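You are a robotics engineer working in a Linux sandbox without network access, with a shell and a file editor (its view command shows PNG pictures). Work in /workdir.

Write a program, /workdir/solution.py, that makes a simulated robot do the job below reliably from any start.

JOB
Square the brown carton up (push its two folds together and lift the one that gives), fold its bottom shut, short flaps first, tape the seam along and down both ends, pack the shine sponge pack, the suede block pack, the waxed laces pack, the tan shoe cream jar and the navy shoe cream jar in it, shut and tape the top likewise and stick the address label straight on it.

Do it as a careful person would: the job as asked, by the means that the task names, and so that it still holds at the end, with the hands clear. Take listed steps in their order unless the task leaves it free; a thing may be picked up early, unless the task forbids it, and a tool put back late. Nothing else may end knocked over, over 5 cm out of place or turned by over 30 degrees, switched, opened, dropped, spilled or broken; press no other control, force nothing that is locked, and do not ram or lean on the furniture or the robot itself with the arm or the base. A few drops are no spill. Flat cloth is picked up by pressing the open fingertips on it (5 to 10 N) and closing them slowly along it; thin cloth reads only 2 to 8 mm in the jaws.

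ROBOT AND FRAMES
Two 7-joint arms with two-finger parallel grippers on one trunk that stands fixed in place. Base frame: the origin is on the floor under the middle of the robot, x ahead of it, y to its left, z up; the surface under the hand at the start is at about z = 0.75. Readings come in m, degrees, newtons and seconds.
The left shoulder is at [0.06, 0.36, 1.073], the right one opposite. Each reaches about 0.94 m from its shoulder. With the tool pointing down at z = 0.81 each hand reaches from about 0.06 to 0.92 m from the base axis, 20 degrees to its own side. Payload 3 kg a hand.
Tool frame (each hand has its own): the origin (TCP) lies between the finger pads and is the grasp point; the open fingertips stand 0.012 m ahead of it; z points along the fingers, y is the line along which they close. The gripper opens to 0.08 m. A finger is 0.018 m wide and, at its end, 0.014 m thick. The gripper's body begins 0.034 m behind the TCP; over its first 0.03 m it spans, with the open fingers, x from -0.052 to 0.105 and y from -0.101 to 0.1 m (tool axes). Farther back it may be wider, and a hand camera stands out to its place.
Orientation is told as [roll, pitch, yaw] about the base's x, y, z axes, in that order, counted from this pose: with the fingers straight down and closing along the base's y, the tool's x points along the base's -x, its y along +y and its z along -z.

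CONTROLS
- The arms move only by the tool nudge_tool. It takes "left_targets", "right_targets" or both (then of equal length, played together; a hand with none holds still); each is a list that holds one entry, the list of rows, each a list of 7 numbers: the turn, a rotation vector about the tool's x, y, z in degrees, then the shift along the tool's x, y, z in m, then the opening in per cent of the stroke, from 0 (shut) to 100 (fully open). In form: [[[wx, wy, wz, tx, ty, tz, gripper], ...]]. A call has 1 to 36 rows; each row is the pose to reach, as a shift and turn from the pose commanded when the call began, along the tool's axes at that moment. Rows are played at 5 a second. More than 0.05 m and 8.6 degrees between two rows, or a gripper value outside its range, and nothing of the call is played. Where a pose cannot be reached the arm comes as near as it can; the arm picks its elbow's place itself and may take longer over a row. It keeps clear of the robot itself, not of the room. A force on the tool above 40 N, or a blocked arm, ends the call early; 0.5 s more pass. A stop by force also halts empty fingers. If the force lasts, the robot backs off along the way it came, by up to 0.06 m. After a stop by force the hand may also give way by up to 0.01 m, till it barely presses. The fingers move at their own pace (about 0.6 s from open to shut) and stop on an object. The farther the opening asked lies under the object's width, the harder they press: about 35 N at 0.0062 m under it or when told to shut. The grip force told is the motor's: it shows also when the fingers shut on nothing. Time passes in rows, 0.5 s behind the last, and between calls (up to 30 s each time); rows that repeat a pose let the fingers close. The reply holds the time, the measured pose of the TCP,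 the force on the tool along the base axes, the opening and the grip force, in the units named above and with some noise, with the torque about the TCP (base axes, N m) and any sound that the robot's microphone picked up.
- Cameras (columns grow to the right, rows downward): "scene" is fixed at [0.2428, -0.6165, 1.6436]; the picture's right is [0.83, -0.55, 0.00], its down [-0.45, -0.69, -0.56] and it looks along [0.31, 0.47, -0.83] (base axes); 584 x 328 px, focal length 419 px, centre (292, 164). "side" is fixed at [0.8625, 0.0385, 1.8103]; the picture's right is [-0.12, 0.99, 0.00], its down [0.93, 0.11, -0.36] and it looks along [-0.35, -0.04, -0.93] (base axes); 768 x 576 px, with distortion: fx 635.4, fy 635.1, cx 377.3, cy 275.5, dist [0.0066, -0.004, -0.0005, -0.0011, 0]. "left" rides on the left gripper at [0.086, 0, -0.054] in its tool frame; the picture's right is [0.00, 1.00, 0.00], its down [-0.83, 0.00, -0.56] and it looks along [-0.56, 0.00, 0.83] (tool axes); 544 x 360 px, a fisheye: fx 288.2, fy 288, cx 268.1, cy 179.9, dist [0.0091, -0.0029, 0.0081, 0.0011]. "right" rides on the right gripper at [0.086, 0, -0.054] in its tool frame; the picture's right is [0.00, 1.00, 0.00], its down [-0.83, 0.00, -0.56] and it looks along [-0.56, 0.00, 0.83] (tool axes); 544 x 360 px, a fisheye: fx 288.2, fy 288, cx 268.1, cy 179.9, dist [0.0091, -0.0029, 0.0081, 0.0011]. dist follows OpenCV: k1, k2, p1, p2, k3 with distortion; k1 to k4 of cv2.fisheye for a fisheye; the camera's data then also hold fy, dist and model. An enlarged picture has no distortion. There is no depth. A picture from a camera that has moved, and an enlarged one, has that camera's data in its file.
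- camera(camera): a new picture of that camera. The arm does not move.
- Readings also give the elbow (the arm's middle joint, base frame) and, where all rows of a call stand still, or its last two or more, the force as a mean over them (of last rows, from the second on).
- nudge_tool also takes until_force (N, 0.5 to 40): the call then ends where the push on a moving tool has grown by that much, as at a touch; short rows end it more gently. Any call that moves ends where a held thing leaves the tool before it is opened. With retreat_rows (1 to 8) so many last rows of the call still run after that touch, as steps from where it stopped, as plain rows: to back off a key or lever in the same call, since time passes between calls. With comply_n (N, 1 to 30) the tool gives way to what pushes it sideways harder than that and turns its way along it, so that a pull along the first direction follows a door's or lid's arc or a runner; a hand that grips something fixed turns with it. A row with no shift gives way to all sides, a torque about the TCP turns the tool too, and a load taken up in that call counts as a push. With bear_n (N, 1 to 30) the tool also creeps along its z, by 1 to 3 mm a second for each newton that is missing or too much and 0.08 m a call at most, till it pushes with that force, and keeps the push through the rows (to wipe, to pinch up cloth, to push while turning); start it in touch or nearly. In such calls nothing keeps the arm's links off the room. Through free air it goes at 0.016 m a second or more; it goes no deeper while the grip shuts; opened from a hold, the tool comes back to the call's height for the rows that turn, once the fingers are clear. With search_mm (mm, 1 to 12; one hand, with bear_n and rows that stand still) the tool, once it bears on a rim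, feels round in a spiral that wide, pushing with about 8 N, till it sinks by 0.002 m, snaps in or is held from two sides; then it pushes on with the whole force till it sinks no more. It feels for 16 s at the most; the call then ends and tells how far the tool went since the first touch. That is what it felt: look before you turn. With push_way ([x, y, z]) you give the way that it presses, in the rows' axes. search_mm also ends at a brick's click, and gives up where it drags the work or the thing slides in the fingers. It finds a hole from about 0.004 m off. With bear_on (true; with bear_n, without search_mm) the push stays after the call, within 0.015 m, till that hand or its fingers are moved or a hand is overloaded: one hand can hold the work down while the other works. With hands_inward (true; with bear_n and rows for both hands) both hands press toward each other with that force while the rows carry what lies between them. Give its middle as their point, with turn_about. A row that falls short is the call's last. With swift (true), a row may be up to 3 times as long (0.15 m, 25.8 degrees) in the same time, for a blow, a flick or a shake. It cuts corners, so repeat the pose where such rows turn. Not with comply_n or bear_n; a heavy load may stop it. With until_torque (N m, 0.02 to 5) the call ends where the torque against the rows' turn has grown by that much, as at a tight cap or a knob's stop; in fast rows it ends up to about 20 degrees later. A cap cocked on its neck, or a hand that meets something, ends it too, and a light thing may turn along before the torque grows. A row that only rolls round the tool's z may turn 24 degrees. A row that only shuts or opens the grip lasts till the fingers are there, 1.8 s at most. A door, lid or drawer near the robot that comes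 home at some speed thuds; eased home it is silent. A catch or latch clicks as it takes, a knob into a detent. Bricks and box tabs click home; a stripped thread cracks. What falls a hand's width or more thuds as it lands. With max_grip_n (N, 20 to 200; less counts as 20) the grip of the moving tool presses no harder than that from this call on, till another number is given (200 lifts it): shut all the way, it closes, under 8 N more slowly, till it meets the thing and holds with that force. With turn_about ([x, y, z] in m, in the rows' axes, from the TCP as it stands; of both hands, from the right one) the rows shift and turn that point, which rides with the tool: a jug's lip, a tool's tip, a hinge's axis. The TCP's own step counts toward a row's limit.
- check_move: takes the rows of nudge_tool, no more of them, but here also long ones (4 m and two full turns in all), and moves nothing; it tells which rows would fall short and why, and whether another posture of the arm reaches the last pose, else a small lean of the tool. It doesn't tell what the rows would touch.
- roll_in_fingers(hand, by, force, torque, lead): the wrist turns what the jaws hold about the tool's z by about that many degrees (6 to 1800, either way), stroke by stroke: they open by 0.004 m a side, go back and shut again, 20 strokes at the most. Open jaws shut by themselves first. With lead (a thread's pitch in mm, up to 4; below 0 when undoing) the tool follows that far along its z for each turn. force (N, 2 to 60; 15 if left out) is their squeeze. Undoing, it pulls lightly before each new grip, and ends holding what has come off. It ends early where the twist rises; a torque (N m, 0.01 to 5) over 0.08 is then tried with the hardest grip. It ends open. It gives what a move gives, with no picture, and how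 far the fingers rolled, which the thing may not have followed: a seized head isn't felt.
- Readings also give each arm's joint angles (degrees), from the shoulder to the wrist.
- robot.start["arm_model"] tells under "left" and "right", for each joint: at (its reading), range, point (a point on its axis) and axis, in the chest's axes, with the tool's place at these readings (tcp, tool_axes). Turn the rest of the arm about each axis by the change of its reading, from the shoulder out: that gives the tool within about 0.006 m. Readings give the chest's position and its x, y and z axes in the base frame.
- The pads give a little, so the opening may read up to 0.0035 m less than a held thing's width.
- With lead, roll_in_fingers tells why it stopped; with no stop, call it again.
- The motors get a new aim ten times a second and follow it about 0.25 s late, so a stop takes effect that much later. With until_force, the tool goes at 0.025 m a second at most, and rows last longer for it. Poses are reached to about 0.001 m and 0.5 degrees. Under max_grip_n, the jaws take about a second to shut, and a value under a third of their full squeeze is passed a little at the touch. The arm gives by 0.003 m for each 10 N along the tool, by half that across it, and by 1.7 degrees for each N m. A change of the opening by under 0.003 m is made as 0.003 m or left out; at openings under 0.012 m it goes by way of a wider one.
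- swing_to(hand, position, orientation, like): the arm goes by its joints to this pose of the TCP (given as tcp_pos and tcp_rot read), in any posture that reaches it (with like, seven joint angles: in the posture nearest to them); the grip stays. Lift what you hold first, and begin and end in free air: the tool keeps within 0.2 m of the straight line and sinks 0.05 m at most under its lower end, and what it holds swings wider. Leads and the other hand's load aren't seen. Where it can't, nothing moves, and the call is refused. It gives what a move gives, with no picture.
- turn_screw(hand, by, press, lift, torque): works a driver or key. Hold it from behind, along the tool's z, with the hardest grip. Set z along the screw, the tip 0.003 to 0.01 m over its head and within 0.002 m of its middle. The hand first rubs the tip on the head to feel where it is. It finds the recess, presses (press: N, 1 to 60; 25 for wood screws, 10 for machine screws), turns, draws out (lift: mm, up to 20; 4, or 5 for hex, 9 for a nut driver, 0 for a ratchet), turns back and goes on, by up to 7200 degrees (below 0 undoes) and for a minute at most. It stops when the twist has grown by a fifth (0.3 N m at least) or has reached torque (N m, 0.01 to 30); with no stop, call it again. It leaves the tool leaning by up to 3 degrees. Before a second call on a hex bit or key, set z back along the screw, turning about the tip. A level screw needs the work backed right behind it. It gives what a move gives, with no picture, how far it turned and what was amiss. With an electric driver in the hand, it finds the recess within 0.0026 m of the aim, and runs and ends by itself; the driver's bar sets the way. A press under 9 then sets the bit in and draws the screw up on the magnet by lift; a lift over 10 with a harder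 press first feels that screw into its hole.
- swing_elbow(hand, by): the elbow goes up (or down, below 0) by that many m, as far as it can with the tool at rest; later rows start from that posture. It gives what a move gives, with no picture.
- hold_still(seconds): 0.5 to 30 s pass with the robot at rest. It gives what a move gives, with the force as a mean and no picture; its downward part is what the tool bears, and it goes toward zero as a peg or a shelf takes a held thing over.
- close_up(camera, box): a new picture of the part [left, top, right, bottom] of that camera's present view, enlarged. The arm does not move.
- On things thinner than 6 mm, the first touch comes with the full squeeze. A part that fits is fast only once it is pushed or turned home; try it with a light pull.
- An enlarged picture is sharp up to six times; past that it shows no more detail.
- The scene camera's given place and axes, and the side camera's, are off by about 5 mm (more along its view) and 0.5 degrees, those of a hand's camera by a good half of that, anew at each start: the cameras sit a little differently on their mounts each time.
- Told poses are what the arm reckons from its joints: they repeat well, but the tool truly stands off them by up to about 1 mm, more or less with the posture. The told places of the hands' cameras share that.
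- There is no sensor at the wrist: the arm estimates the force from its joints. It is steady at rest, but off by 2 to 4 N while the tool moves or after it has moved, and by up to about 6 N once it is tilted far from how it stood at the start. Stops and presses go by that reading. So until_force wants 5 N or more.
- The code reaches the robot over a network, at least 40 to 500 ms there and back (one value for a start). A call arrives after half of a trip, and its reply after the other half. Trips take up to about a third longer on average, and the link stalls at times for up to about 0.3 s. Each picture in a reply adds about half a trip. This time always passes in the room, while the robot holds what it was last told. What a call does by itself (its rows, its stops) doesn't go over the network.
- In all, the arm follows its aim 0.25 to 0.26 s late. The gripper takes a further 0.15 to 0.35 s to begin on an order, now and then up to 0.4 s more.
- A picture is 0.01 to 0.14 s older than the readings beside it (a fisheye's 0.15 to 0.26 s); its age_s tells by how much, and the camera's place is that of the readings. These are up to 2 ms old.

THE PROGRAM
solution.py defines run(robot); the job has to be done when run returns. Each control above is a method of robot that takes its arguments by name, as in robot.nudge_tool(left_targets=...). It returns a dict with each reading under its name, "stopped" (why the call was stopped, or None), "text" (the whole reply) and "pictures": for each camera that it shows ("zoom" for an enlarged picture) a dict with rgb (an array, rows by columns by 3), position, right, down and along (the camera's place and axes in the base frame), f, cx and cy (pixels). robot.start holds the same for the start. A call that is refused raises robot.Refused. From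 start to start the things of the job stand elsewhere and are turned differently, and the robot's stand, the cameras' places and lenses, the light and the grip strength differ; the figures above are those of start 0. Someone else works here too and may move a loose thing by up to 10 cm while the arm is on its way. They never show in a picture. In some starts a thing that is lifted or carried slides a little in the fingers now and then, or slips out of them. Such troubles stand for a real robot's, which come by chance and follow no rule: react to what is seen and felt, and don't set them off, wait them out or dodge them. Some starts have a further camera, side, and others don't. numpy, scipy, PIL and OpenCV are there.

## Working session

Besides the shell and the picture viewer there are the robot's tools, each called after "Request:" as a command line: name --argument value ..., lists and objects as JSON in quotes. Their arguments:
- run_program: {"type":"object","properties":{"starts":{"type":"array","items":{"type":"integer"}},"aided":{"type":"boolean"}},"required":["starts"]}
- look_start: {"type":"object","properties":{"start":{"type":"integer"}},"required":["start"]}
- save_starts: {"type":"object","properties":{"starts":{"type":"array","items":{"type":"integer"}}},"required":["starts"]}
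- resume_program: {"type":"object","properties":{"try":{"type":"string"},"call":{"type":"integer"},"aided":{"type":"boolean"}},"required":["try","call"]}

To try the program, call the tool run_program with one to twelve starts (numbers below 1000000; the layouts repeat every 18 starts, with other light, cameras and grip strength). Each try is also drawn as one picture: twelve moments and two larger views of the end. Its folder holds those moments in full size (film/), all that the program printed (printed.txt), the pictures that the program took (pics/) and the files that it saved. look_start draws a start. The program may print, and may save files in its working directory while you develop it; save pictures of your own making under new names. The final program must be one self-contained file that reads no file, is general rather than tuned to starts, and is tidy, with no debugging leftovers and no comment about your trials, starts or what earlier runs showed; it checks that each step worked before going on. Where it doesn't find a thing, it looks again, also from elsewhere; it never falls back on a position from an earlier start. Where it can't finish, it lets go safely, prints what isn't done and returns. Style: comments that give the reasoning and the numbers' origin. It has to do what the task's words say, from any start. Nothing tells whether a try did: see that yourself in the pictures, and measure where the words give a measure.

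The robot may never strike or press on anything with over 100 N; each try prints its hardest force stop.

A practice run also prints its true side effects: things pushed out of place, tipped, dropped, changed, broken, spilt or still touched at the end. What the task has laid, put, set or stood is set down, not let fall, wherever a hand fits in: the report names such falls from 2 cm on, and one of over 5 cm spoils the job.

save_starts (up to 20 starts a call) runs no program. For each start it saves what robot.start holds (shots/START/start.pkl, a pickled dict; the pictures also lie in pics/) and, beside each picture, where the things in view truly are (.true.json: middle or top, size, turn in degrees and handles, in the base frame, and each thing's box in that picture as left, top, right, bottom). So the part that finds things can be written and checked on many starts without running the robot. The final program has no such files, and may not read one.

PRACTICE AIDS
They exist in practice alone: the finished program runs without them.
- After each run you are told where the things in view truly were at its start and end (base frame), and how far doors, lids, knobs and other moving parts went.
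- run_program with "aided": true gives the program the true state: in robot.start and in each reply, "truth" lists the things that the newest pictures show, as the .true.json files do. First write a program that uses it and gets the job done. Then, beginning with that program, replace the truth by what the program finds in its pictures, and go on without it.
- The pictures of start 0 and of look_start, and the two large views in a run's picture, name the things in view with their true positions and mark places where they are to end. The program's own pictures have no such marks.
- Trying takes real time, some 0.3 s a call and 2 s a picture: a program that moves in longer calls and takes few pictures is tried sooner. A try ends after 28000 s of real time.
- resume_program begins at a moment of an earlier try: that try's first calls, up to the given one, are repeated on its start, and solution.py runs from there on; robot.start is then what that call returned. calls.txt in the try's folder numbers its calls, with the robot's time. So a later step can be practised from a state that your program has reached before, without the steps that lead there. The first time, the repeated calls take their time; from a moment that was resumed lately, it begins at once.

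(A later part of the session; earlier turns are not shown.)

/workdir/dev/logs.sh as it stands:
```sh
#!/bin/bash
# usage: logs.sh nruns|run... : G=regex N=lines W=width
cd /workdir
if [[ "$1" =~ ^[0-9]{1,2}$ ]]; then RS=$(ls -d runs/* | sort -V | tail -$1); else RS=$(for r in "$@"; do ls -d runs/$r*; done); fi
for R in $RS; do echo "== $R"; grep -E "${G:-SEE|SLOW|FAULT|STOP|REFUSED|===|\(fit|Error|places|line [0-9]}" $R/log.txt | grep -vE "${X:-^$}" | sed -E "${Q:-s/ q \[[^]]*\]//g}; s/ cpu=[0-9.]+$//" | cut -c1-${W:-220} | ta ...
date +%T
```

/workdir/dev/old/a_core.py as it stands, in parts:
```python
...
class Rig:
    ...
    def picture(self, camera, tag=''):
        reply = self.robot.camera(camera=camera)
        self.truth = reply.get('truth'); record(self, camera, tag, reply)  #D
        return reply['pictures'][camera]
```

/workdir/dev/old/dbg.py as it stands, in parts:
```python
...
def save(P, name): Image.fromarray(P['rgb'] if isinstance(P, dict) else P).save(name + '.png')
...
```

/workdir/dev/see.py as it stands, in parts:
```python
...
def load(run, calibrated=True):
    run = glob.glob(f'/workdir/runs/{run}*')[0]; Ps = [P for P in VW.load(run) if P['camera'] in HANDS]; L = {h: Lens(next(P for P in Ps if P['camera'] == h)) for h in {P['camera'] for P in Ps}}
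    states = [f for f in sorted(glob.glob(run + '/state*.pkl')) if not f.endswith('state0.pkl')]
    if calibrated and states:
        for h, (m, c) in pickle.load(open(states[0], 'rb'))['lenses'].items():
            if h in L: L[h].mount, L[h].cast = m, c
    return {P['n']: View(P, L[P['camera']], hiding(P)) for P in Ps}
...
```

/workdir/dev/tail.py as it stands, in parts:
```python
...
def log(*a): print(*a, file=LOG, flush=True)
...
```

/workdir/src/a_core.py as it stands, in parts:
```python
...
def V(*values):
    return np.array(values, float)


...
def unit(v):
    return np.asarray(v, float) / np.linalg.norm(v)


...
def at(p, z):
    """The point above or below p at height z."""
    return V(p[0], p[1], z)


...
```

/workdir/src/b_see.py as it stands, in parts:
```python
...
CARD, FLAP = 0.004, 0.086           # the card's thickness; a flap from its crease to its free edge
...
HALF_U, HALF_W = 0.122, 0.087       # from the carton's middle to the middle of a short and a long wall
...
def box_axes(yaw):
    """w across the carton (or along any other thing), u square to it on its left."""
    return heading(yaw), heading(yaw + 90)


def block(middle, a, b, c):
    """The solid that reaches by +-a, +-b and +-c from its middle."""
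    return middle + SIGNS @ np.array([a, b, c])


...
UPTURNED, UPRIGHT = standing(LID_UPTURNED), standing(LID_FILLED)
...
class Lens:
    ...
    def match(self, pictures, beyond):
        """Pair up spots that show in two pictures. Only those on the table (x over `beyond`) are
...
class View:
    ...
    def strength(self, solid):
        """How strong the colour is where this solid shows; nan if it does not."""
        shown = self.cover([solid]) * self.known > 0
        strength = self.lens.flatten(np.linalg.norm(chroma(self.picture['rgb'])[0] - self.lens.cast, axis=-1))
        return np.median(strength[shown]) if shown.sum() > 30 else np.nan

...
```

```bash
cd /workdir; cat dev/tail.py; ls runs | tail -14; G='FAULT|STOP|SLOW|REFUSED|===' W=220 dev/logs.sh 065_start140 065_start137
```

```text
# ======================= development tail =======================
import sys as _sys, json as _json, pickle as _pickle, base64 as _b64, time as _time, traceback as _tb
LOG = open('log.txt', 'w'); VIEWS = open('views.json', 'w'); KNOWN = {}; NOW = dict(n=0, step='', depth=0)
def log(*a): print(*a, file=LOG, flush=True)
_SKIP = {'play', 'go', 'follow', 'swing', 'swing_both', 'wait', 'elbow', 'park', 'reach', 'view', 'call', 'along', '<listcomp>', '<genexpr>', '<lambda>', '<dictcomp>', 'aim', 'look', '_where', '__init__', 'expect', 'wrapped', '_failed', 'find', 'see_box', 'achieve', 'release', 'rise'}
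def _where():
    f = _sys._getframe(1)
    while f and f.f_code.co_name in _SKIP: f = f.f_back
    return f'{f.f_code.co_name}:{f.f_lineno}' if f else '?'
def _hand(L, h):
    return ' '.join(str(x).replace(' ', '') for x in (h[0], [round(v, 3) for v in L[h + '_tcp_pos']], [round(v) for v in L[h + '_tcp_rot']], 'F', [round(v) for v in L[h + '_ft_force']], 'T', [round(v, 1) for v in L[h + '_torque']], 'w', L[h + '_grip_width'], 'q', [round(v) for v in L[h + '_joint angles']]))
class Counted:
    def __init__(s, r): s._r = r; s.start = r.start; s.Refused = r.Refused; s.last = r.start
    def __getattr__(s, k):
        f = getattr(s._r, k)
        def call(**kw):
            NOW['n'] += 1; n = NOW['n']; t0 = _time.time()
            try: L = f(**kw)
            except s.Refused as e: log(f'[{n}] {k} {_where()} REFUSED {e}'); raise
            KNOWN.update({t['name']: dict(t, n=n) for t in L.get('truth') or []})
            if k == 'camera':
                print(_json.dumps(dict(n=n, camera=kw['camera'], tag=NOW['step'] + ' ' + _where(), truth=L.get('truth'), state={a: v for a, v in s.last.items() if a.split('_')[0] in HANDS}), default=lambda a: np.asarray(a).tolist()), file=VIEWS, flush=True)
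                log(f'[{n}] pic {kw["camera"]} {_where()} {"SLOW %.0fs " % (_time.time() - t0) if _time.time() - t0 > 60 else ""}')
            else:
                s.last = L; hs = [kw['hand']] if 'hand' in kw else [h for h in HANDS if h + '_targets' in kw] or HANDS
                sound = [l for l in L['text'].split('\n') if 'sound' in l.lower() or 'heard' in l.lower()]
                log(f'[{n}] {k[:5]} {_where()} t={L.get("time")} {"SLOW %.0fs " % (_time.time() - t0) if _time.time() - t0 > 60 else ""}{"STOP " + L["stopped"][:100] if L.get("stopped") else ""} {" ".join(sound)[:100]} | ' + ' | '.join(_hand(L, h) for h in hs))
            return L
        return call
def _true(kind):
    T = KNOWN; name = kind.name[4:]
    try:
        if name == 'carton':
            th = ([t['now'] if 'back' not in n else 180 - t['now'] for n, t in sorted(T.items(), key=lambda i: -i[1]['n']) if n.endswith('wall')] + [90])[0]; t = T['brown carton']; F = V(*t['centre'])
            if kind is LYING: return np.r_[F[:2], t['yaw'] + 90, th], t['n']
            yaw = wrap(t['yaw'] + 65, 180) + 25; w, u = box_axes(yaw); s = 1 if F[2] > 0.85 else -1
            return np.r_[(F + s * HALF_W * (w * sind(th) - u * cosd(th)))[:2], yaw, th], t['n']
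        if name == 'tape gun': t = T['red tape gun']; return np.r_[t['handles'][0][:2], t['yaw']], t['n']
        t = T[name]; return np.r_[t['centre'][:2], t['yaw'] + 90 * (name == 'address label')], t['n']
    except KeyError: return None, 0
def _seen(s):
    true, n = _true(s.kind); text = f'{s.kind.name[4:]}{ {LYING: "/L", UPTURNED: "/D", UPRIGHT: "/U"}.get(s.kind, "")} ({s.pose[0]:.3f},{s.pose[1]:.3f}) ' + ' '.join(f'{v:.1f}' if abs(v) > 1.5 or i == 0 else f'{v:.3f}' for i, v in enumerate(s.pose[2:])) + f' q={s.quality:.2f}'
    if true is not None:
        e = s.pose[:len(true)] - true; e[2] = wrap(e[2], 180)
        text += f'  err {e[0] * 1e3:.1f},{e[1] * 1e3:.1f}mm ' + ' '.join(f'{v:.1f}' for v in e[2:]) + (f' (old {NOW["n"] - n})' if NOW['n'] - n > 4 else '')
        if s.kind in (UPTURNED, UPRIGHT): text += ' ' + ','.join(f"{k[13:].replace(' flap', '').replace('bottom', 'b').replace('top', 't').replace(' ', '')}={t['now']:.0f}" for k, t in KNOWN.items() if k.endswith('flap') and 'now' in t and NOW['n'] - t['n'] < 4 and ('bottom' in k) == (s.kind is UPTURNED))
    return text
def _wrap(f, name, text):
    def wrapped(*a, **k):
        NOW['depth'] += 1; t0 = _time.process_time()
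        try: r = f(*a, **k)
        finally: NOW['depth'] -= 1
        if NOW['depth'] == 0 or name != 'fit': log(f'[{NOW["n"]}] SEE {name} {_where()} {text(r)} cpu={_time.process_time() - t0:.1f}')
        elif not r: log(f'[{NOW["n"]}]   (fit {text(r)})')
        return r
    return wrapped
fit = _wrap(fit, 'fit', _seen); Eyes.find = _wrap(Eyes.find, 'find', _seen); Eyes.confirm = _wrap(Eyes.confirm, 'confirm', _seen)
lies_in = _wrap(lies_in, 'in', str); Job.grasp = _wrap(Job.grasp, 'grasp', str); tape_shows = _wrap(tape_shows, 'tape', str); gun_slip = _wrap(gun_slip, 'slip', lambda r: str(np.round(r, 4)))
def _failed(self, *a):
    Exception.__init__(self, *a); f = _sys._getframe(1)
    log(f'[{NOW["n"]}] FAULT {_where()} {a[0]}', _seen(f.f_locals['now']) if f.f_code.co_name == 'confirm' else '')
Failed.__init__ = _failed
KINDS = dict(LYING=LYING, UPTURNED=UPTURNED, UPRIGHT=UPRIGHT, GUN=GUN, LABEL_FED=LABEL_FED, LABEL_LAID=LABEL_LAID, **{f'G{i}': k for i, k in enumerate(GOODS)}, **BOARDS)
def _pack(v):
    if isinstance(v, Seen): return ('seen', next(n for n, k in KINDS.items() if k is v.kind), v.pose)
    if isinstance(v, list): return [_pack(x) for x in v]
    if isinstance(v, dict): return {k: _pack(x) for k, x in v.items()}
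    return v
class _NoFinder:
    views = []
    def quality(self, pose): return 0.7
def _unpack(v):
    if isinstance(v, tuple) and len(v) == 3 and isinstance(v[0], str): return Seen(KINDS[v[1]], _NoFinder(), v[2])
    if isinstance(v, list): return [_unpack(x) for x in v]
    if isinstance(v, dict): return {k: _unpack(x) for k, x in v.items()}
    return v
_steps, _run = Job.steps, run
def _logged_steps(job):
    def wrapped_step(i, what, f):
        def step():
            NOW['step'] = f's{i}'
            if i: job.rig.wait(0.5)
            log(f'=== step {i} {what} begins after call {NOW["n"]} t={job.rig.last.get("time")} {_time.strftime("%T")}')
            _pickle.dump(dict(n=NOW['n'], job={k: _pack(v) for k, v in vars(job).items() if k not in ('rig', 'eyes', 'faults')}, rig=(job.rig.p, job.rig.R, job.rig.g), lenses={h: (l.mount, l.cast) for h, l in job.eyes.lenses.items()}), open(f'state{i}.pkl', 'wb'))
            f()
            if i == 0: log('   places', {k: v.round(3).tolist() for k, v in vars(job).items() if isinstance(v, np.ndarray)}, {h: (np.degrees(l.mount[:3]).round(2).tolist(), (l.mount[3:] * 1e3).round(1).tolist(), sum(len(p[1]) for p in l.pairs)) for h, l in job.eyes.lenses.items()})
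        return step
    if STATE:
        S = _pickle.loads(_b64.b64decode(STATE)); NOW['n'] = S['n']; vars(job).update(_unpack(S['job'])); job.rig.p, job.rig.R, job.rig.g = S['rig']; init = Lens.__init__
        for h in HANDS: job.eyes.view(h); job.eyes.lenses[h].mount, job.eyes.lenses[h].cast = S['lenses'][h]
    return [(what, wrapped_step(i, what, f)) for i, (what, f) in enumerate(_steps(job))][FROM:UPTO + 1]
Job.steps = _logged_steps
def run(robot):
    try: _run(Counted(robot))
    except Exception: log(_tb.format_exc()); raise
    log(f'=== end after call {NOW["n"]} cpu {_time.process_time():.0f} {_time.strftime("%T")}')
064_start132
064_start135
065_start105
065_start119
065_start136
065_start137
065_start138
065_start139
065_start140
065_start141
065_start142
065_start143
065_start144
065_start145
== runs/065_start140
=== step 0 find the things begins after call 0 t=0.0 16:29:54
=== step 1 open the flat carton begins after call 29 t=57.8 16:31:08
=== step 2 stand it up begins after call 64 t=138.8 16:32:34
=== step 3 square it begins after call 79 t=174.3 16:33:14
=== step 4 fold its bottom shut begins after call 96 t=213.4 16:34:05
[104] nudge fold_short:989 t=229.2 STOP stopped in row 2 (left hand): the force on the tool changed by as much as was asked; the commanded p  | l [0.551,0.042,0.951] [2,0,-130] F [0,1,2] T [-0.0,-0.1,0.2] w 0.08 | r [0.7
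[118] nudge fold_long:1027 t=260.6 STOP stopped in row 12 (right hand): the force on the tool passed its limit at 45 N (the readings are fro  | l [0.691,0.051,1.008] [0,2,-129] F [2,2,1] T [0.0,0.0,0.2] w 0.08 | r [0.626
[118] FAULT fold_long:1027 a move did not get through (stopped in row 12 (right hand): the force on the tool passed its limit at 45 N (the readings are from after the stop); the commanded pose is now the measured one) 
[132] nudge fold_long:1027 t=284.3 STOP stopped in row 12 (right hand): the force on the tool passed its limit at 50 N (the readings are fro  | l [0.698,0.067,1.008] [0,2,-126] F [2,2,1] T [0.0,0.1,0.1] w 0.08 | r [0.64,
[132] FAULT fold_long:1027 a move did not get through (stopped in row 12 (right hand): the force on the tool passed its limit at 50 N (the readings are from after the stop); the commanded pose is now the measured one) 
[146] nudge fold_long:1027 t=307.7 STOP stopped in row 12 (right hand): the force on the tool passed its limit at 45 N (the readings are fro  | l [0.712,0.089,1.009] [0,2,-124] F [2,2,-1] T [0.2,-0.1,0.3] w 0.08 | r [0.6
[146] FAULT fold_long:1027 a move did not get through (stopped in row 12 (right hand): the force on the tool passed its limit at 45 N (the readings are from after the stop); the commanded pose is now the measured one) 
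[160] nudge fold_long:1027 t=331.2 STOP stopped in row 12 (right hand): the force on the tool passed its limit at 49 N (the readings are fro  | l [0.732,0.123,1.009] [0,2,-122] F [1,3,1] T [-0.0,0.0,0.1] w 0.08 | r [0.68
[160] FAULT fold_long:1027 a move did not get through (stopped in row 12 (right hand): the force on the tool passed its limit at 49 N (the readings are from after the stop); the commanded pose is now the measured one) 
[167] FAULT shut:1581 a move did not get through (stopped in row 12 (right hand): the force on the tool passed its limit at 49 N (the readings are from after the stop); the commanded pose is now the measured one) 
=== end after call 170 cpu 15 16:36:49
== runs/065_start137
=== step 0 find the things begins after call 0 t=0.0 16:29:49
=== step 1 open the flat carton begins after call 29 t=57.6 16:31:01
=== step 2 stand it up begins after call 64 t=138.1 16:32:27
=== step 3 square it begins after call 79 t=172.4 16:33:05
=== step 4 fold its bottom shut begins after call 96 t=210.9 16:33:58
=== step 5 tape its bottom begins after call 125 t=274.5 16:35:16
=== step 6 turn it over begins after call 183 t=402.4 16:38:14
=== step 7 pack the goods begins after call 212 t=460.8 16:39:52
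[256] nudge lower_good:1316 t=551.8 STOP stopped in row 14 (left hand): the force on the tool changed by as much as was asked; the commanded   | l [0.631,0.053,0.817] [0,-1,-1] F [0,2,0] T [-0.0,0.0,0.1] w 0.0396
=== step 8 fold its top shut begins after call 313 t=666.3 16:45:16
=== step 9 tape its top begins after call 355 t=754.0 16:47:46
[547] FAULT tape_seam:1606 it did not take 
=== end after call 551 cpu 34 17:01:32
17:34:10
```

```bash
cd /workdir; grep -E "fold_short|SEE" runs/065_start140/log.txt | sed -n '/^\[9[0-9]\]/,/^\[11[0-9]\]/p' | cut -c1-330; echo; for s in 105 119 136 137 138 139 140 141 142 143 144 145; do echo $s; grep -E "nudge fold_short" runs/065_start$s/log.txt | sed -E 's/ q \[[^]]*\]//g; s/STOP[^|]*/STOP /' | awk 'NR==3||NR==4||NR==9||NR==10' | cut -c1-200; done
```

```text
[95] SEE find place_open:1568 carton/D (0.654,-0.045) 49.9 90.4 2.1 0.202 1.000 0.364 q=0.71  err -1.4,-1.8mm -0.1 0.7 rightb=-0,leftb=-0,backb=-0,frontb=0 cpu=1.0
[97] swing fold_short:983 t=215.8   | l [0.504,0.081,1.084] [0,0,-130] F [0,-1,1] T [0.1,0.0,0.1] w 0.0403 q [-57,40,103,119,-41,76,-68]
[98] swing fold_short:983 t=218.3   | r [0.802,-0.174,1.083] [0,-14,50] F [-2,0,0] T [-0.1,-0.2,0.1] w 0.0403 q [-25,50,62,69,-38,70,-20]
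[99] nudge fold_short:984 t=219.5   | l [0.504,0.081,1.054] [0,0,-130] F [1,-1,-1] T [0.2,0.1,0.2] w 0.08 q [-56,40,100,122,-43,72,-67] | r [0.802,-0.174,1.053] [0,-14,50] F [1,-1,0] T [0.0,0.1,0.1] w 0.08 q [-26,51,61,73,-38,66,-20]
[101] SEE confirm fold_short:985 carton/D (0.654,-0.046) 49.6 90.4 2.1 0.202 1.000 0.364 q=0.65  err -1.3,-2.6mm -0.4 0.7 rightb=-0,leftb=-0,backb=-0,frontb=0 cpu=0.1
[102] nudge fold_short:986 t=222.6   | l [0.505,0.082,0.994] [0,0,-130] F [0,0,0] T [0.0,0.1,0.2] w 0.08 q [-52,41,92,126,-47,65,-66] | r [0.802,-0.174,0.993] [0,-14,50] F [-1,1,-2] T [0.1,-0.1,0.1] w 0.08 q [-26,53,58,77,-40,60,-18]
[103] nudge fold_short:987 t=228.2   | l [0.55,0.042,0.951] [2,0,-130] F [3,0,13] T [-0.4,-0.4,0.3] w 0.08 q [-35,44,76,116,-51,61,-64] | r [0.756,-0.134,0.952] [1,-15,50] F [-4,2,16] T [0.6,0.7,0.2] w 0.08 q [-28,52,58,89,-42,52,-12]
[104] nudge fold_short:989 t=229.2 STOP stopped in row 2 (left hand): the force on the tool changed by as much as was asked; the commanded p  | l [0.551,0.042,0.951] [2,0,-130] F [0,1,2] T [-0.0,-0.1,0.2] w 0.08 q [-36,44,76,117,-51,60,-64] | r [0.757,-0.135,0.953] [1,-15,50] F [-1,-1,3] T [0.3,-0.1,-0.0] w 0.0798 q [-28,51,58,8
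[105] hold_ fold_short:990 t=234.8   | l [0.551,0.042,0.951] [2,0,-130] F [0,0,2] T [-0.1,-0.2,0.2] w 0.08 q [-36,44,76,116,-51,60,-64] | r [0.757,-0.135,0.953] [0,-15,50] F [-3,2,3] T [0.4,0.1,-0.2] w 0.08 q [-28,51,58,90,-42,51,-11]
[106] nudge fold_short:991 t=238.6   | l [0.547,0.044,0.983] [-1,0,-130] F [1,0,1] T [0.1,0.1,0.1] w 0.08 q [-36,42,80,114,-46,66,-67] | r [0.757,-0.138,0.981] [-1,-14,50] F [0,1,-2] T [0.1,0.1,-0.2] w 0.08 q [-28,48,58,90,-41,53,-12]
[107] nudge fold_short:992 t=239.8   | l [0.52,0.067,1.073] [0,0,-130] F [1,0,0] T [0.1,0.2,0.1] w 0.08 q [-51,38,96,116,-40,74,-70] | r [0.785,-0.161,1.071] [-1,-14,50] F [0,0,1] T [0.0,0.0,0.0] w 0.08 q [-26,46,60,77,-36,65,-18]
[111] SEE find shut:1579 carton/D (0.656,-0.048) 49.2 89.0 0.498 -1.6 88.2 88.5 q=0.71  err -0.3,-2.3mm 0.2 0.9 rightb=67,leftb=64,backb=-1,frontb=-1 cpu=0.5

105
[103] nudge fold_short:987 t=222.7   | l [0.477,0.042,0.948] [1,0,-130] F [4,-2,8] T [-0.3,-0.3,0.3] w 0.08 | r [0.684,-0.132,0.947] [1,0,50] F [-2,3,6] T [0.4,0.2,0.1] w 0.08
[104] nudge fold_short:989 t=225.7   | l [0.472,0.046,0.916] [1,0,-130] F [3,-2,5] T [-0.1,-0.0,0.2] w 0.08 | r [0.689,-0.136,0.916] [0,0,50] F [-3,2,4] T [0.1,0.0,-0.0] w 0.08
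[333] nudge fold_short:987 t=701.7   | l [0.483,0.047,0.863] [1,0,-130] F [4,-2,8] T [-0.4,-0.1,0.3] w 0.08 | r [0.692,-0.126,0.863] [1,0,50] F [0,3,6] T [0.2,0.5,0.1] w 0.08
[334] nudge fold_short:989 t=704.7   | l [0.478,0.051,0.83] [1,0,-130] F [3,-2,4] T [0.0,-0.0,0.1] w 0.08 | r [0.697,-0.13,0.83] [1,0,50] F [-1,2,3] T [0.1,0.3,0.2] w 0.08
119
[103] nudge fold_short:987 t=221.6   | l [0.5,0.104,0.947] [1,0,-131] F [6,-1,6] T [-0.5,-0.2,0.2] w 0.0802 | r [0.706,-0.071,0.949] [1,-1,50] F [-4,1,5] T [0.2,0.1,0.1] w 0.0802
[104] nudge fold_short:989 t=224.5   | l [0.494,0.108,0.915] [0,0,-131] F [6,0,2] T [-0.2,0.2,0.1] w 0.0802 | r [0.711,-0.076,0.916] [1,-1,50] F [-3,2,4] T [0.0,0.2,0.3] w 0.0802
[371] nudge fold_short:987 t=776.3   | l [0.506,0.11,0.862] [1,0,-130] F [4,0,7] T [-0.5,-0.1,0.2] w 0.0802 | r [0.714,-0.065,0.863] [1,-3,50] F [-4,2,6] T [0.2,0.4,0.1] w 0.0802
[372] nudge fold_short:989 t=779.2   | l [0.501,0.114,0.83] [0,0,-130] F [5,0,3] T [-0.2,0.1,0.2] w 0.0802 | r [0.719,-0.069,0.83] [1,-3,50] F [-2,2,5] T [0.3,0.3,0.2] w 0.0802
136
[103] nudge fold_short:987 t=250.7   | l [0.475,0.043,0.947] [1,0,-130] F [3,-2,8] T [-0.1,-0.2,0.2] w 0.0801 | r [0.682,-0.132,0.947] [1,0,49] F [-4,2,8] T [0.3,0.3,0.2] w 0.0801
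[104] nudge fold_short:989 t=253.9   | l [0.47,0.047,0.915] [1,0,-130] F [2,-5,4] T [0.2,-0.2,0.1] w 0.0801 | r [0.686,-0.137,0.916] [0,0,49] F [-2,3,6] T [-0.1,0.2,0.0] w 0.0801
[333] nudge fold_short:987 t=787.3   | l [0.482,0.049,0.863] [1,0,-130] F [-1,-4,8] T [-0.1,-0.8,0.2] w 0.0801 | r [0.691,-0.124,0.862] [1,0,50] F [-4,0,8] T [0.3,0.4,0.3] w 0.0801
[334] nudge fold_short:989 t=790.5   | l [0.476,0.053,0.83] [1,0,-130] F [3,-2,4] T [-0.1,-0.4,0.3] w 0.0801 | r [0.696,-0.128,0.83] [0,0,50] F [-3,2,5] T [-0.3,0.3,0.5] w 0.0801
137
[103] nudge fold_short:987 t=225.1   | l [0.5,0.106,0.948] [1,0,-130] F [4,-3,5] T [-0.3,0.0,0.0] w 0.0799 | r [0.706,-0.068,0.948] [1,-1,50] F [0,2,8] T [0.3,0.4,-0.1] w 0.0799
[104] nudge fold_short:989 t=228.1   | l [0.495,0.111,0.916] [1,0,-130] F [4,-2,4] T [-0.0,0.1,-0.1] w 0.0799 | r [0.711,-0.072,0.916] [0,-1,50] F [-2,2,4] T [0.1,0.1,0.0] w 0.0799
[333] nudge fold_short:987 t=704.4   | l [0.506,0.111,0.862] [1,0,-130] F [6,0,7] T [-0.1,-0.1,0.2] w 0.0799 | r [0.713,-0.064,0.863] [1,-3,50] F [-5,2,9] T [0.2,0.3,0.2] w 0.0799
[334] nudge fold_short:989 t=707.4   | l [0.501,0.116,0.83] [1,0,-130] F [3,-1,3] T [-0.1,0.0,-0.1] w 0.0799 | r [0.718,-0.069,0.83] [0,-3,50] F [-2,4,5] T [-0.0,0.1,-0.1] w 0.0799
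138
[103] nudge fold_short:987 t=267.2   | l [0.551,0.041,0.949] [1,0,-130] F [2,-3,9] T [-0.1,-0.4,0.0] w 0.08 | r [0.757,-0.135,0.951] [1,-15,50] F [-2,2,12] T [0.1,0.5,0.3] w 0.08
[104] nudge fold_short:989 t=270.6   | l [0.546,0.045,0.915] [1,0,-130] F [3,-2,4] T [0.1,-0.0,0.2] w 0.08 | r [0.762,-0.14,0.915] [0,-15,50] F [-2,3,4] T [0.0,-0.0,0.1] w 0.08
[332] nudge fold_short:987 t=839.0   | l [0.558,0.047,0.863] [1,0,-130] F [3,-3,6] T [-0.2,-0.2,0.3] w 0.08 | r [0.763,-0.13,0.862] [1,-16,50] F [-2,2,7] T [0.1,0.3,0.2] w 0.08
[333] nudge fold_short:989 t=842.4   | l [0.553,0.051,0.83] [1,0,-130] F [2,-3,4] T [-0.0,0.0,0.0] w 0.08 | r [0.768,-0.134,0.829] [0,-16,50] F [-4,4,5] T [-0.3,0.1,0.1] w 0.08
139
[103] nudge fold_short:987 t=231.4   | l [0.476,0.042,0.948] [1,0,-130] F [4,-2,8] T [-0.2,-0.2,-0.1] w 0.08 | r [0.683,-0.132,0.948] [1,0,50] F [-2,3,6] T [0.2,0.3,-0.1] w 0.08
[104] nudge fold_short:989 t=234.4   | l [0.471,0.046,0.916] [1,0,-130] F [1,-3,5] T [-0.1,-0.3,-0.1] w 0.08 | r [0.687,-0.137,0.916] [0,0,50] F [-2,2,5] T [0.2,0.0,-0.0] w 0.08
[333] nudge fold_short:987 t=725.8   | l [0.482,0.048,0.862] [1,0,-130] F [3,-3,7] T [-0.1,-0.5,0.1] w 0.08 | r [0.69,-0.127,0.863] [1,0,50] F [-3,2,6] T [0.1,0.3,-0.1] w 0.08
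[334] nudge fold_short:989 t=728.8   | l [0.478,0.052,0.83] [1,0,-130] F [2,-2,6] T [-0.0,-0.4,-0.1] w 0.08 | r [0.695,-0.132,0.831] [1,0,50] F [-2,3,4] T [0.0,-0.1,-0.3] w 0.08
140
[103] nudge fold_short:987 t=228.2   | l [0.55,0.042,0.951] [2,0,-130] F [3,0,13] T [-0.4,-0.4,0.3] w 0.08 | r [0.756,-0.134,0.952] [1,-15,50] F [-4,2,16] T [0.6,0.7,0.2] w 0.08
[104] nudge fold_short:989 t=229.2 STOP | l [0.551,0.042,0.951] [2,0,-130] F [0,1,2] T [-0.0,-0.1,0.2] w 0.08 | r [0.757,-0.135,0.953] [1,-15,50] F [-1,-1,3] T [0.3,-0.1,-0.0] w 0.0798
141
[103] nudge fold_short:987 t=227.2   | l [0.475,0.043,0.948] [1,0,-130] F [4,-4,7] T [-0.1,-0.2,0.2] w 0.0801 | r [0.684,-0.131,0.947] [1,0,50] F [-3,2,8] T [0.1,0.2,0.1] w 0.0801
[104] nudge fold_short:989 t=230.1   | l [0.471,0.047,0.916] [1,0,-130] F [4,-4,4] T [0.1,-0.1,0.1] w 0.0801 | r [0.69,-0.136,0.916] [1,0,50] F [-2,3,4] T [-0.1,0.2,-0.0] w 0.0801
[406] nudge fold_short:987 t=842.4   | l [0.483,0.049,0.863] [1,0,-130] F [2,-2,9] T [-0.1,-0.2,0.2] w 0.0801 | r [0.691,-0.126,0.863] [0,0,50] F [-3,2,10] T [0.3,0.2,0.1] w 0.0801
[407] nudge fold_short:989 t=845.3   | l [0.478,0.053,0.83] [1,0,-130] F [2,-2,6] T [0.0,-0.2,0.2] w 0.0801 | r [0.696,-0.13,0.83] [0,0,50] F [-4,1,6] T [0.2,0.1,-0.0] w 0.0801
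142
[103] nudge fold_short:987 t=242.6   | l [0.56,0.044,0.95] [2,0,-130] F [1,2,13] T [-0.5,-0.4,0.1] w 0.08 | r [0.764,-0.135,0.951] [1,-16,50] F [-4,-1,14] T [0.4,0.8,0.3] w 0.08
[104] nudge fold_short:989 t=244.1 STOP | l [0.562,0.044,0.95] [2,0,-130] F [1,-1,5] T [-0.1,-0.1,-0.1] w 0.08 | r [0.765,-0.135,0.951] [1,-16,50] F [0,0,2] T [0.2,0.1,0.1] w 0.08
143
[103] nudge fold_short:987 t=264.1   | l [0.477,0.044,0.948] [1,0,-131] F [2,-3,7] T [-0.2,-0.3,0.1] w 0.08 | r [0.683,-0.131,0.948] [0,0,49] F [-3,2,6] T [0.3,0.2,0.1] w 0.08
[104] nudge fold_short:989 t=267.4   | l [0.471,0.048,0.916] [1,0,-131] F [0,-3,5] T [-0.1,-0.5,0.0] w 0.08 | r [0.687,-0.136,0.916] [0,0,49] F [-2,3,5] T [0.1,0.0,0.1] w 0.08
[333] nudge fold_short:987 t=836.8   | l [0.482,0.049,0.862] [1,0,-130] F [0,-2,9] T [-0.3,-0.7,-0.0] w 0.08 | r [0.691,-0.124,0.862] [1,0,50] F [-4,2,6] T [0.2,0.3,0.2] w 0.08
[334] nudge fold_short:989 t=840.1   | l [0.477,0.053,0.83] [1,0,-130] F [2,-3,7] T [0.0,-0.4,0.2] w 0.08 | r [0.695,-0.128,0.83] [1,0,50] F [-3,2,3] T [0.0,0.1,0.1] w 0.08
144
[103] nudge fold_short:987 t=253.9   | l [0.475,0.048,0.947] [1,0,-130] F [4,-3,5] T [-0.1,-0.1,0.3] w 0.08 | r [0.685,-0.124,0.948] [1,0,51] F [-4,3,7] T [0.1,0.1,0.0] w 0.08
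[104] nudge fold_short:989 t=257.2   | l [0.47,0.052,0.916] [1,0,-130] F [3,-4,2] T [0.3,-0.1,0.1] w 0.08 | r [0.689,-0.128,0.916] [1,0,51] F [-3,2,6] T [-0.0,0.1,0.0] w 0.08
[333] nudge fold_short:987 t=808.9   | l [0.481,0.055,0.862] [1,0,-130] F [4,-3,6] T [-0.1,-0.3,0.1] w 0.08 | r [0.69,-0.12,0.862] [0,0,50] F [-3,1,9] T [0.1,0.0,0.1] w 0.08
[334] nudge fold_short:989 t=812.1   | l [0.477,0.059,0.83] [1,0,-130] F [3,-1,4] T [0.0,0.1,0.1] w 0.08 | r [0.694,-0.124,0.83] [0,0,50] F [-2,2,6] T [-0.1,0.1,0.2] w 0.08
145
[103] nudge fold_short:987 t=247.7   | l [0.476,0.042,0.948] [1,0,-130] F [1,-1,8] T [-0.5,-0.3,0.1] w 0.0799 | r [0.684,-0.132,0.947] [1,0,50] F [-3,3,7] T [0.2,0.2,0.1] w 0.0799
[104] nudge fold_short:989 t=250.9   | l [0.471,0.047,0.916] [1,0,-130] F [1,-1,7] T [-0.0,-0.3,0.1] w 0.0799 | r [0.69,-0.136,0.916] [0,0,50] F [-2,1,6] T [0.1,0.2,0.2] w 0.0799
[348] nudge fold_short:987 t=808.9   | l [0.484,0.05,0.862] [1,0,-130] F [0,-1,9] T [-0.2,-0.3,0.2] w 0.0799 | r [0.691,-0.126,0.863] [1,0,49] F [-4,3,7] T [0.3,0.1,0.1] w 0.0799
[349] nudge fold_short:989 t=812.0   | l [0.479,0.054,0.83] [1,0,-130] F [0,-3,6] T [-0.0,-0.4,0.1] w 0.0799 | r [0.697,-0.131,0.83] [0,0,49] F [-3,0,5] T [0.4,-0.0,0.2] w 0.0799
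```

```bash
cd /workdir; sed -n '/=== step 9/,$p' runs/065_start137/log.txt | grep -E "SEE|pic" | cut -c1-230 | head -40; ls runs/065_start137 runs/065_start137/pics | head -30
```

```text
[358] pic right see_gun:1586 
[358] SEE find see_gun:1586 tape gun (0.658,-0.239) -0.8 q=0.76  err 0.0,0.4mm 0.2 cpu=0.2
[358] SEE fit see_gun:1587 address label (0.671,-0.407) -1.0 q=0.70  err -0.2,-1.4mm -0.0 cpu=0.1
[361] pic right confirm:807 
[361] SEE confirm take_gun:1141 tape gun (0.656,-0.238) -0.8 q=0.63  err -2.3,0.6mm 0.2 cpu=0.0
[364] pic right tape:1229 
[367] pic right tape:1235 
[367] SEE slip tape:1235 [-7.0000e-04  3.2393e+00] cpu=0.0
[370] pic left confirm:807 
[370] SEE confirm run_tape:1189 carton/U (0.604,0.016) 49.3 91.1 50.2 48.7 87.2 86.9 q=0.67  err 2.5,-1.7mm -0.7 2.0 leftt=89,frontt=49,backt=50,rightt=90 cpu=0.1
[400] pic left tape_seam:1606 
[401] pic right tape_seam:1606 
[401] SEE find tape_seam:1606 carton/U (0.604,0.016) 49.4 91.6 83.6 85.2 90.6 91.5 q=0.69  err 1.8,-1.0mm -0.6 2.4 leftt=90,frontt=90,backt=90,rightt=90 cpu=0.6
[403] pic right tape_seam:1606 
[403] SEE tape tape_seam:1606 False cpu=0.1
[406] pic right see_gun:1586 
[406] SEE find see_gun:1586 tape gun (0.661,-0.238) -1.4 q=0.76  err 1.2,-0.2mm -0.4 cpu=0.3
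[406] SEE fit see_gun:1587 address label (0.671,-0.408) -1.6 q=0.71  err -0.2,-1.6mm -0.6 cpu=0.1
[409] pic right confirm:807 
[409] SEE confirm take_gun:1141 tape gun (0.659,-0.238) -1.1 q=0.61  err -1.2,-0.1mm -0.1 cpu=0.0
[412] pic right tape:1229 
[415] pic right tape:1235 
[415] SEE slip tape:1235 [-7.0000e-04  2.8975e+00] cpu=0.0
[418] pic left confirm:807 
[418] SEE confirm run_tape:1189 carton/U (0.604,0.016) 49.4 91.6 83.6 85.2 90.6 91.5 q=0.61  err 2.0,-0.9mm -0.6 2.4 leftt=90,frontt=90,backt=90,rightt=90 cpu=0.1
[448] pic left tape_seam:1606 
[449] pic right tape_seam:1606 
[449] SEE find tape_seam:1606 carton/U (0.605,0.017) 49.5 91.4 82.6 83.7 91.6 91.1 q=0.69  err 1.6,-1.5mm -0.5 2.2 leftt=90,frontt=90,backt=90,rightt=90 cpu=0.7
[451] pic right tape_seam:1606 
[451] SEE tape tape_seam:1606 False cpu=0.1
[454] pic right see_gun:1586 
[454] SEE find see_gun:1586 tape gun (0.660,-0.239) -1.0 q=0.75  err 0.9,0.1mm -0.0 cpu=0.3
[454] SEE fit see_gun:1587 address label (0.671,-0.407) -1.7 q=0.70  err -0.1,-1.3mm -0.7 cpu=0.1
[457] pic right confirm:807 
[457] SEE confirm take_gun:1141 tape gun (0.657,-0.239) -1.0 q=0.62  err -1.8,-0.1mm 0.0 cpu=0.0
[460] pic right tape:1229 
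[463] pic right tape:1235 
[463] SEE slip tape:1235 [-7.000e-04  2.971e+00] cpu=0.0
[466] pic left confirm:807 
[466] SEE confirm run_tape:1189 carton/U (0.605,0.017) 49.7 91.4 82.6 83.7 91.6 91.1 q=0.59  err 1.5,-0.9mm -0.3 2.2 leftt=90,frontt=90,backt=90,rightt=90 cpu=0.0
runs/065_start137:
calls.txt
film
film.png
log.txt
pics
printed.txt
solution.py
state0.pkl
state1.pkl
state2.pkl
state3.pkl
state4.pkl
state5.pkl
state6.pkl
state7.pkl
state8.pkl
state9.pkl
views.json

runs/065_start137/pics:
000_left.json
000_left.png
000_right.json
000_right.png
000_scene.json
000_scene.png
000_side.json
000_side.png
006_left.json
```

```bash
cd /workdir; cat dev/see.py; ls runs/065_start137/pics | grep -E "^(40[0-9]|44[89]|45[01])" ; python3 - <<'E'
from PIL import Image
import glob
fs=[f'runs/065_start137/pics/{n}.png' for n in ('400_left','401_right','403_right')]
import os
print([os.path.exists(f) for f in fs])
ims=[Image.open(f).resize((816,540)) for f in fs if os.path.exists(f)]
W=Image.new('RGB',(816*2,540*2))
for i,im in enumerate(ims): W.paste(im,((i%2)*816,(i//2)*540))
W.save('tmp/a.png')
E
```

```text
"""Offline harness for the perception (runs made with dev/tail.py)."""
import sys, os, pickle, time, glob; sys.path.insert(0, '/workdir/dev')
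import views as VW
for f in ('a_core', 'b_see', 'c_moves', 'd_job'): exec(compile(open(f'/workdir/src/{f}.py').read(), f, 'exec'))
def hiding(P):
    S = P.get('state'); h = P['camera']; out = []
    if not S:
        A = np.column_stack([P['right'], P['down'], P['along']]); C = np.column_stack([Y, V(-cosd(34), 0, -sind(34)), V(-sind(34), 0, cosd(34))]); R = A @ C.T
        return hand_solids(P['position'] - R @ V(0.086, 0, -0.054), R, 0.08)[:3]
    for k in HANDS:
        s = hand_solids(V(*S[k + '_tcp_pos']), Rotation.from_euler('xyz', S[k + '_tcp_rot'], degrees=True).as_matrix() @ DOWN, S[k + '_grip_width'])
        out += s[:3] if k == h else s
    return out
def tool(P, k=None):
    S = P['state']; k = k or P['camera']
    return V(*S[k + '_tcp_pos']), Rotation.from_euler('xyz', S[k + '_tcp_rot'], degrees=True).as_matrix() @ DOWN
def load(run, calibrated=True):
    run = glob.glob(f'/workdir/runs/{run}*')[0]; Ps = [P for P in VW.load(run) if P['camera'] in HANDS]; L = {h: Lens(next(P for P in Ps if P['camera'] == h)) for h in {P['camera'] for P in Ps}}
    states = [f for f in sorted(glob.glob(run + '/state*.pkl')) if not f.endswith('state0.pkl')]
    if calibrated and states:
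        for h, (m, c) in pickle.load(open(states[0], 'rb'))['lenses'].items():
            if h in L: L[h].mount, L[h].cast = m, c
    return {P['n']: View(P, L[P['camera']], hiding(P)) for P in Ps}
def drawn(view, solids, votes=None, crop=True):
    im = np.dstack([view.lens.flatten(view.picture['rgb'][..., k]) for k in range(3)]).clip(0, 255)
    if votes is not None:
        v = votes[0] / (view.lens.weight + 1e-6); im = im * 0.6 + np.dstack([np.clip(-v, 0, 1) * 25, np.clip(v, 0, 1) * 110, (votes[1] == 0) * 70])
    im = np.ascontiguousarray(im.clip(0, 255).astype(np.uint8)); m = view.cover(solids)
    cv2.drawContours(im, cv2.findContours(m, cv2.RETR_LIST, cv2.CHAIN_APPROX_NONE)[0], -1, (255, 0, 255), 1)
    if crop and m.any():
        x, y, w, h = cv2.boundingRect(m); r = int(max(w, h) * 0.62) + 8; im = cv2.getRectSubPix(im, (2 * r, 2 * r), (x + w / 2, y + h / 2))
    return im
def true_box(T):
    th = ([t['now'] if 'back' not in n else 180 - t['now'] for n, t in T.items() if n.endswith('wall')] + [90])[0]
    F = V(*T['brown carton']['centre']); yaw = wrap(T['brown carton']['yaw'] + 65, 180) + 25; w, u = box_axes(yaw); s = 1 if F[2] > 0.85 else -1
    return at(F + s * HALF_W * (w * sind(th) - u * cosd(th)), 0), yaw, th, s
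def pmap(f, items):
    from multiprocessing import Pool
    cv2.setNumThreads(1)
    with Pool(2) as p: return p.map(f, items, chunksize=1)
403_left.json
403_left.png
404_right.json
404_right.png
409_right.json
409_right.png
[False, False, False]
```

View /workdir/tmp/a.png

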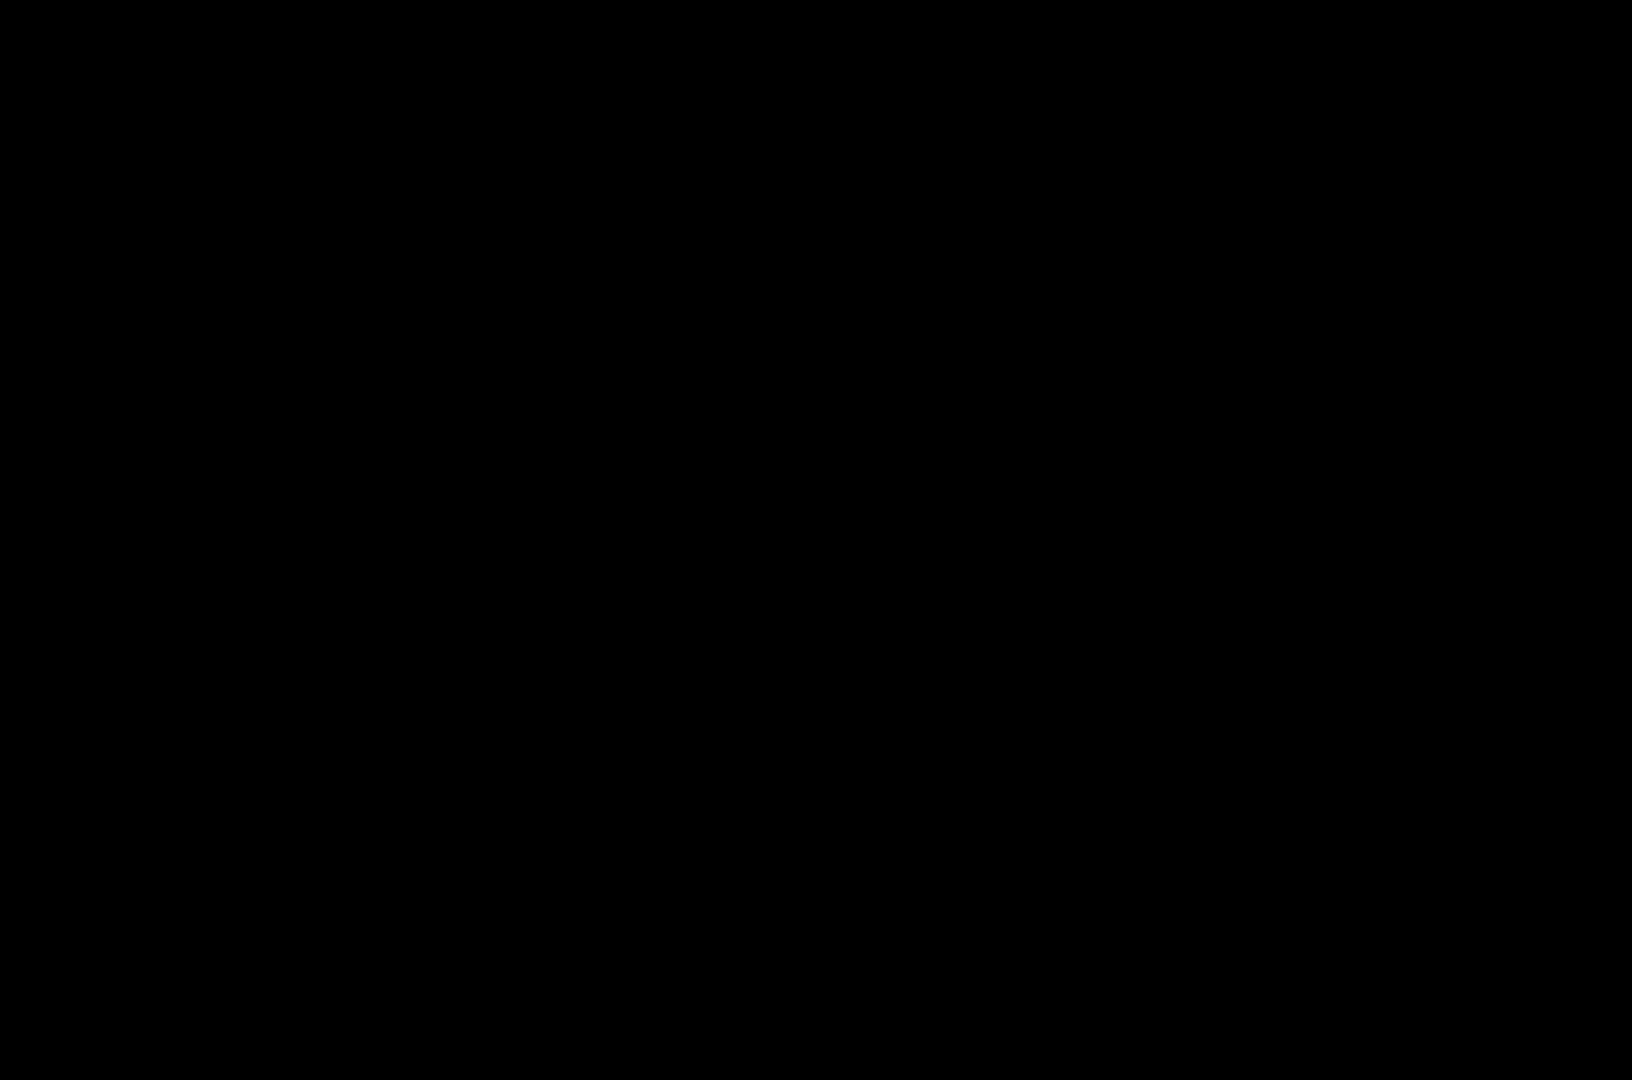

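```bash
cd /workdir; cat > tmp/t1.py <<'E'
exec(open('/workdir/dev/see.py').read())
import re
from PIL import Image
def cases(run):
    L=open(glob.glob(f'/workdir/runs/{run}*')[0]+'/log.txt').read().split('\n'); out=[]; last=None
    for l in L:
        m=re.match(r'\[(\d+)\] SEE find tape_seam:\d+ carton/(\w) \(([-\d.]+),([-\d.]+)\) (.*?) q=',l)
        if m: last=(int(m[1]),m[2],V(float(m[3]),float(m[4]),*map(float,m[5].split())))
        m=re.match(r'\[(\d+)\] SEE tape tape_seam:\d+ (\w+)',l)
        if m: out.append((last,int(m[1]),m[2]))
    return out
class B_: pass
def mk(k,pose):
    b=B_(); b.c=at(pose,0); b.w,b.u=box_axes(pose[2]); b.top=(UPTURNED if k=='D' else UPRIGHT).top; return b
def table(box,views):
    spots = [(at(box.c + box.u * along, box.top), box.u * 0.02, Z) for along in (-0.09, -0.03, 0.03, 0.09)]
    spots += [(at(box.c + s * box.u * (HALF_U + CARD / 2), box.top - 0.022), Z * 0.012, s * box.u) for s in (-1,1)]
    rows=[]
    for middle,half,facing in spots:
        r=[]
        for view in views:
            if unit(view.origin - middle) @ facing > 0.2:
                l,o,rr=(view.strength(block(middle + box.w * across, half, box.w * 0.01, 0 * Z)) for across in (-0.05, 0, 0.05)); r.append((l,o,rr))
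            else: r.append(None)
        rows.append(r)
    return rows
if __name__=='__main__':
    run=sys.argv[1]; Vs=load(run)
    for (n,k,pose),m,res in cases(run)[:3]:
        box=mk(k,pose); views=[Vs[n-1],Vs[n],Vs[m]]
        print(n,k,res)
        for r in table(box,views): print('   ',' | '.join('      -       ' if x is None else '%.2f %.2f %.2f'%x for x in r))
        if k=='U' and not os.path.exists('tmp/_x'):
            ims=[Image.fromarray(v.picture['rgb']).resize((816,540)) for v in views]
            W=Image.new('RGB',(816*2,540*2))
            for i,im in enumerate(ims): W.paste(im,((i%2)*816,(i//2)*540))
            W.save(f'tmp/a{n}.png')
E
python3 tmp/t1.py 065_start137
```

```text
180 D True
    0.37 0.79 0.38 | 0.37 0.86 0.38 | 0.36 0.73 0.37
    0.37 0.85 0.38 | 0.38 0.91 0.38 | 0.37 0.67 0.37
    0.38 0.89 0.38 | 0.38 0.95 0.37 | 0.37 0.62 0.37
    0.38 0.90 0.38 | 0.38 0.94 0.38 | nan nan 0.37
          -        |       -        | 0.35 1.14 0.35
    0.35 0.77 0.35 |       -        |       -       
401 U False
    0.38 0.77 0.37 | 0.37 0.83 0.36 | 0.36 0.72 0.35
    0.38 0.85 0.38 | 0.37 0.88 0.37 | 0.37 0.65 0.36
    0.39 0.90 0.38 | 0.38 0.92 0.37 | 0.37 0.60 0.36
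    0.38 0.93 0.38 | 0.37 0.92 0.37 | nan nan 0.36
          -        |       -        | 0.35 0.36 0.35
    0.36 0.75 0.35 |       -        |       -       
449 U False
    0.38 0.78 0.37 | 0.37 0.82 0.36 | 0.37 0.72 0.36
    0.38 0.85 0.37 | 0.37 0.88 0.36 | 0.37 0.65 0.36
    0.38 0.89 0.38 | 0.37 0.92 0.37 | 0.37 0.61 0.37
    0.38 0.92 0.38 | 0.37 0.93 0.37 | nan nan 0.37
          -        |       -        | 0.35 0.36 0.35
    0.35 0.75 0.35 |       -        |       -       
```

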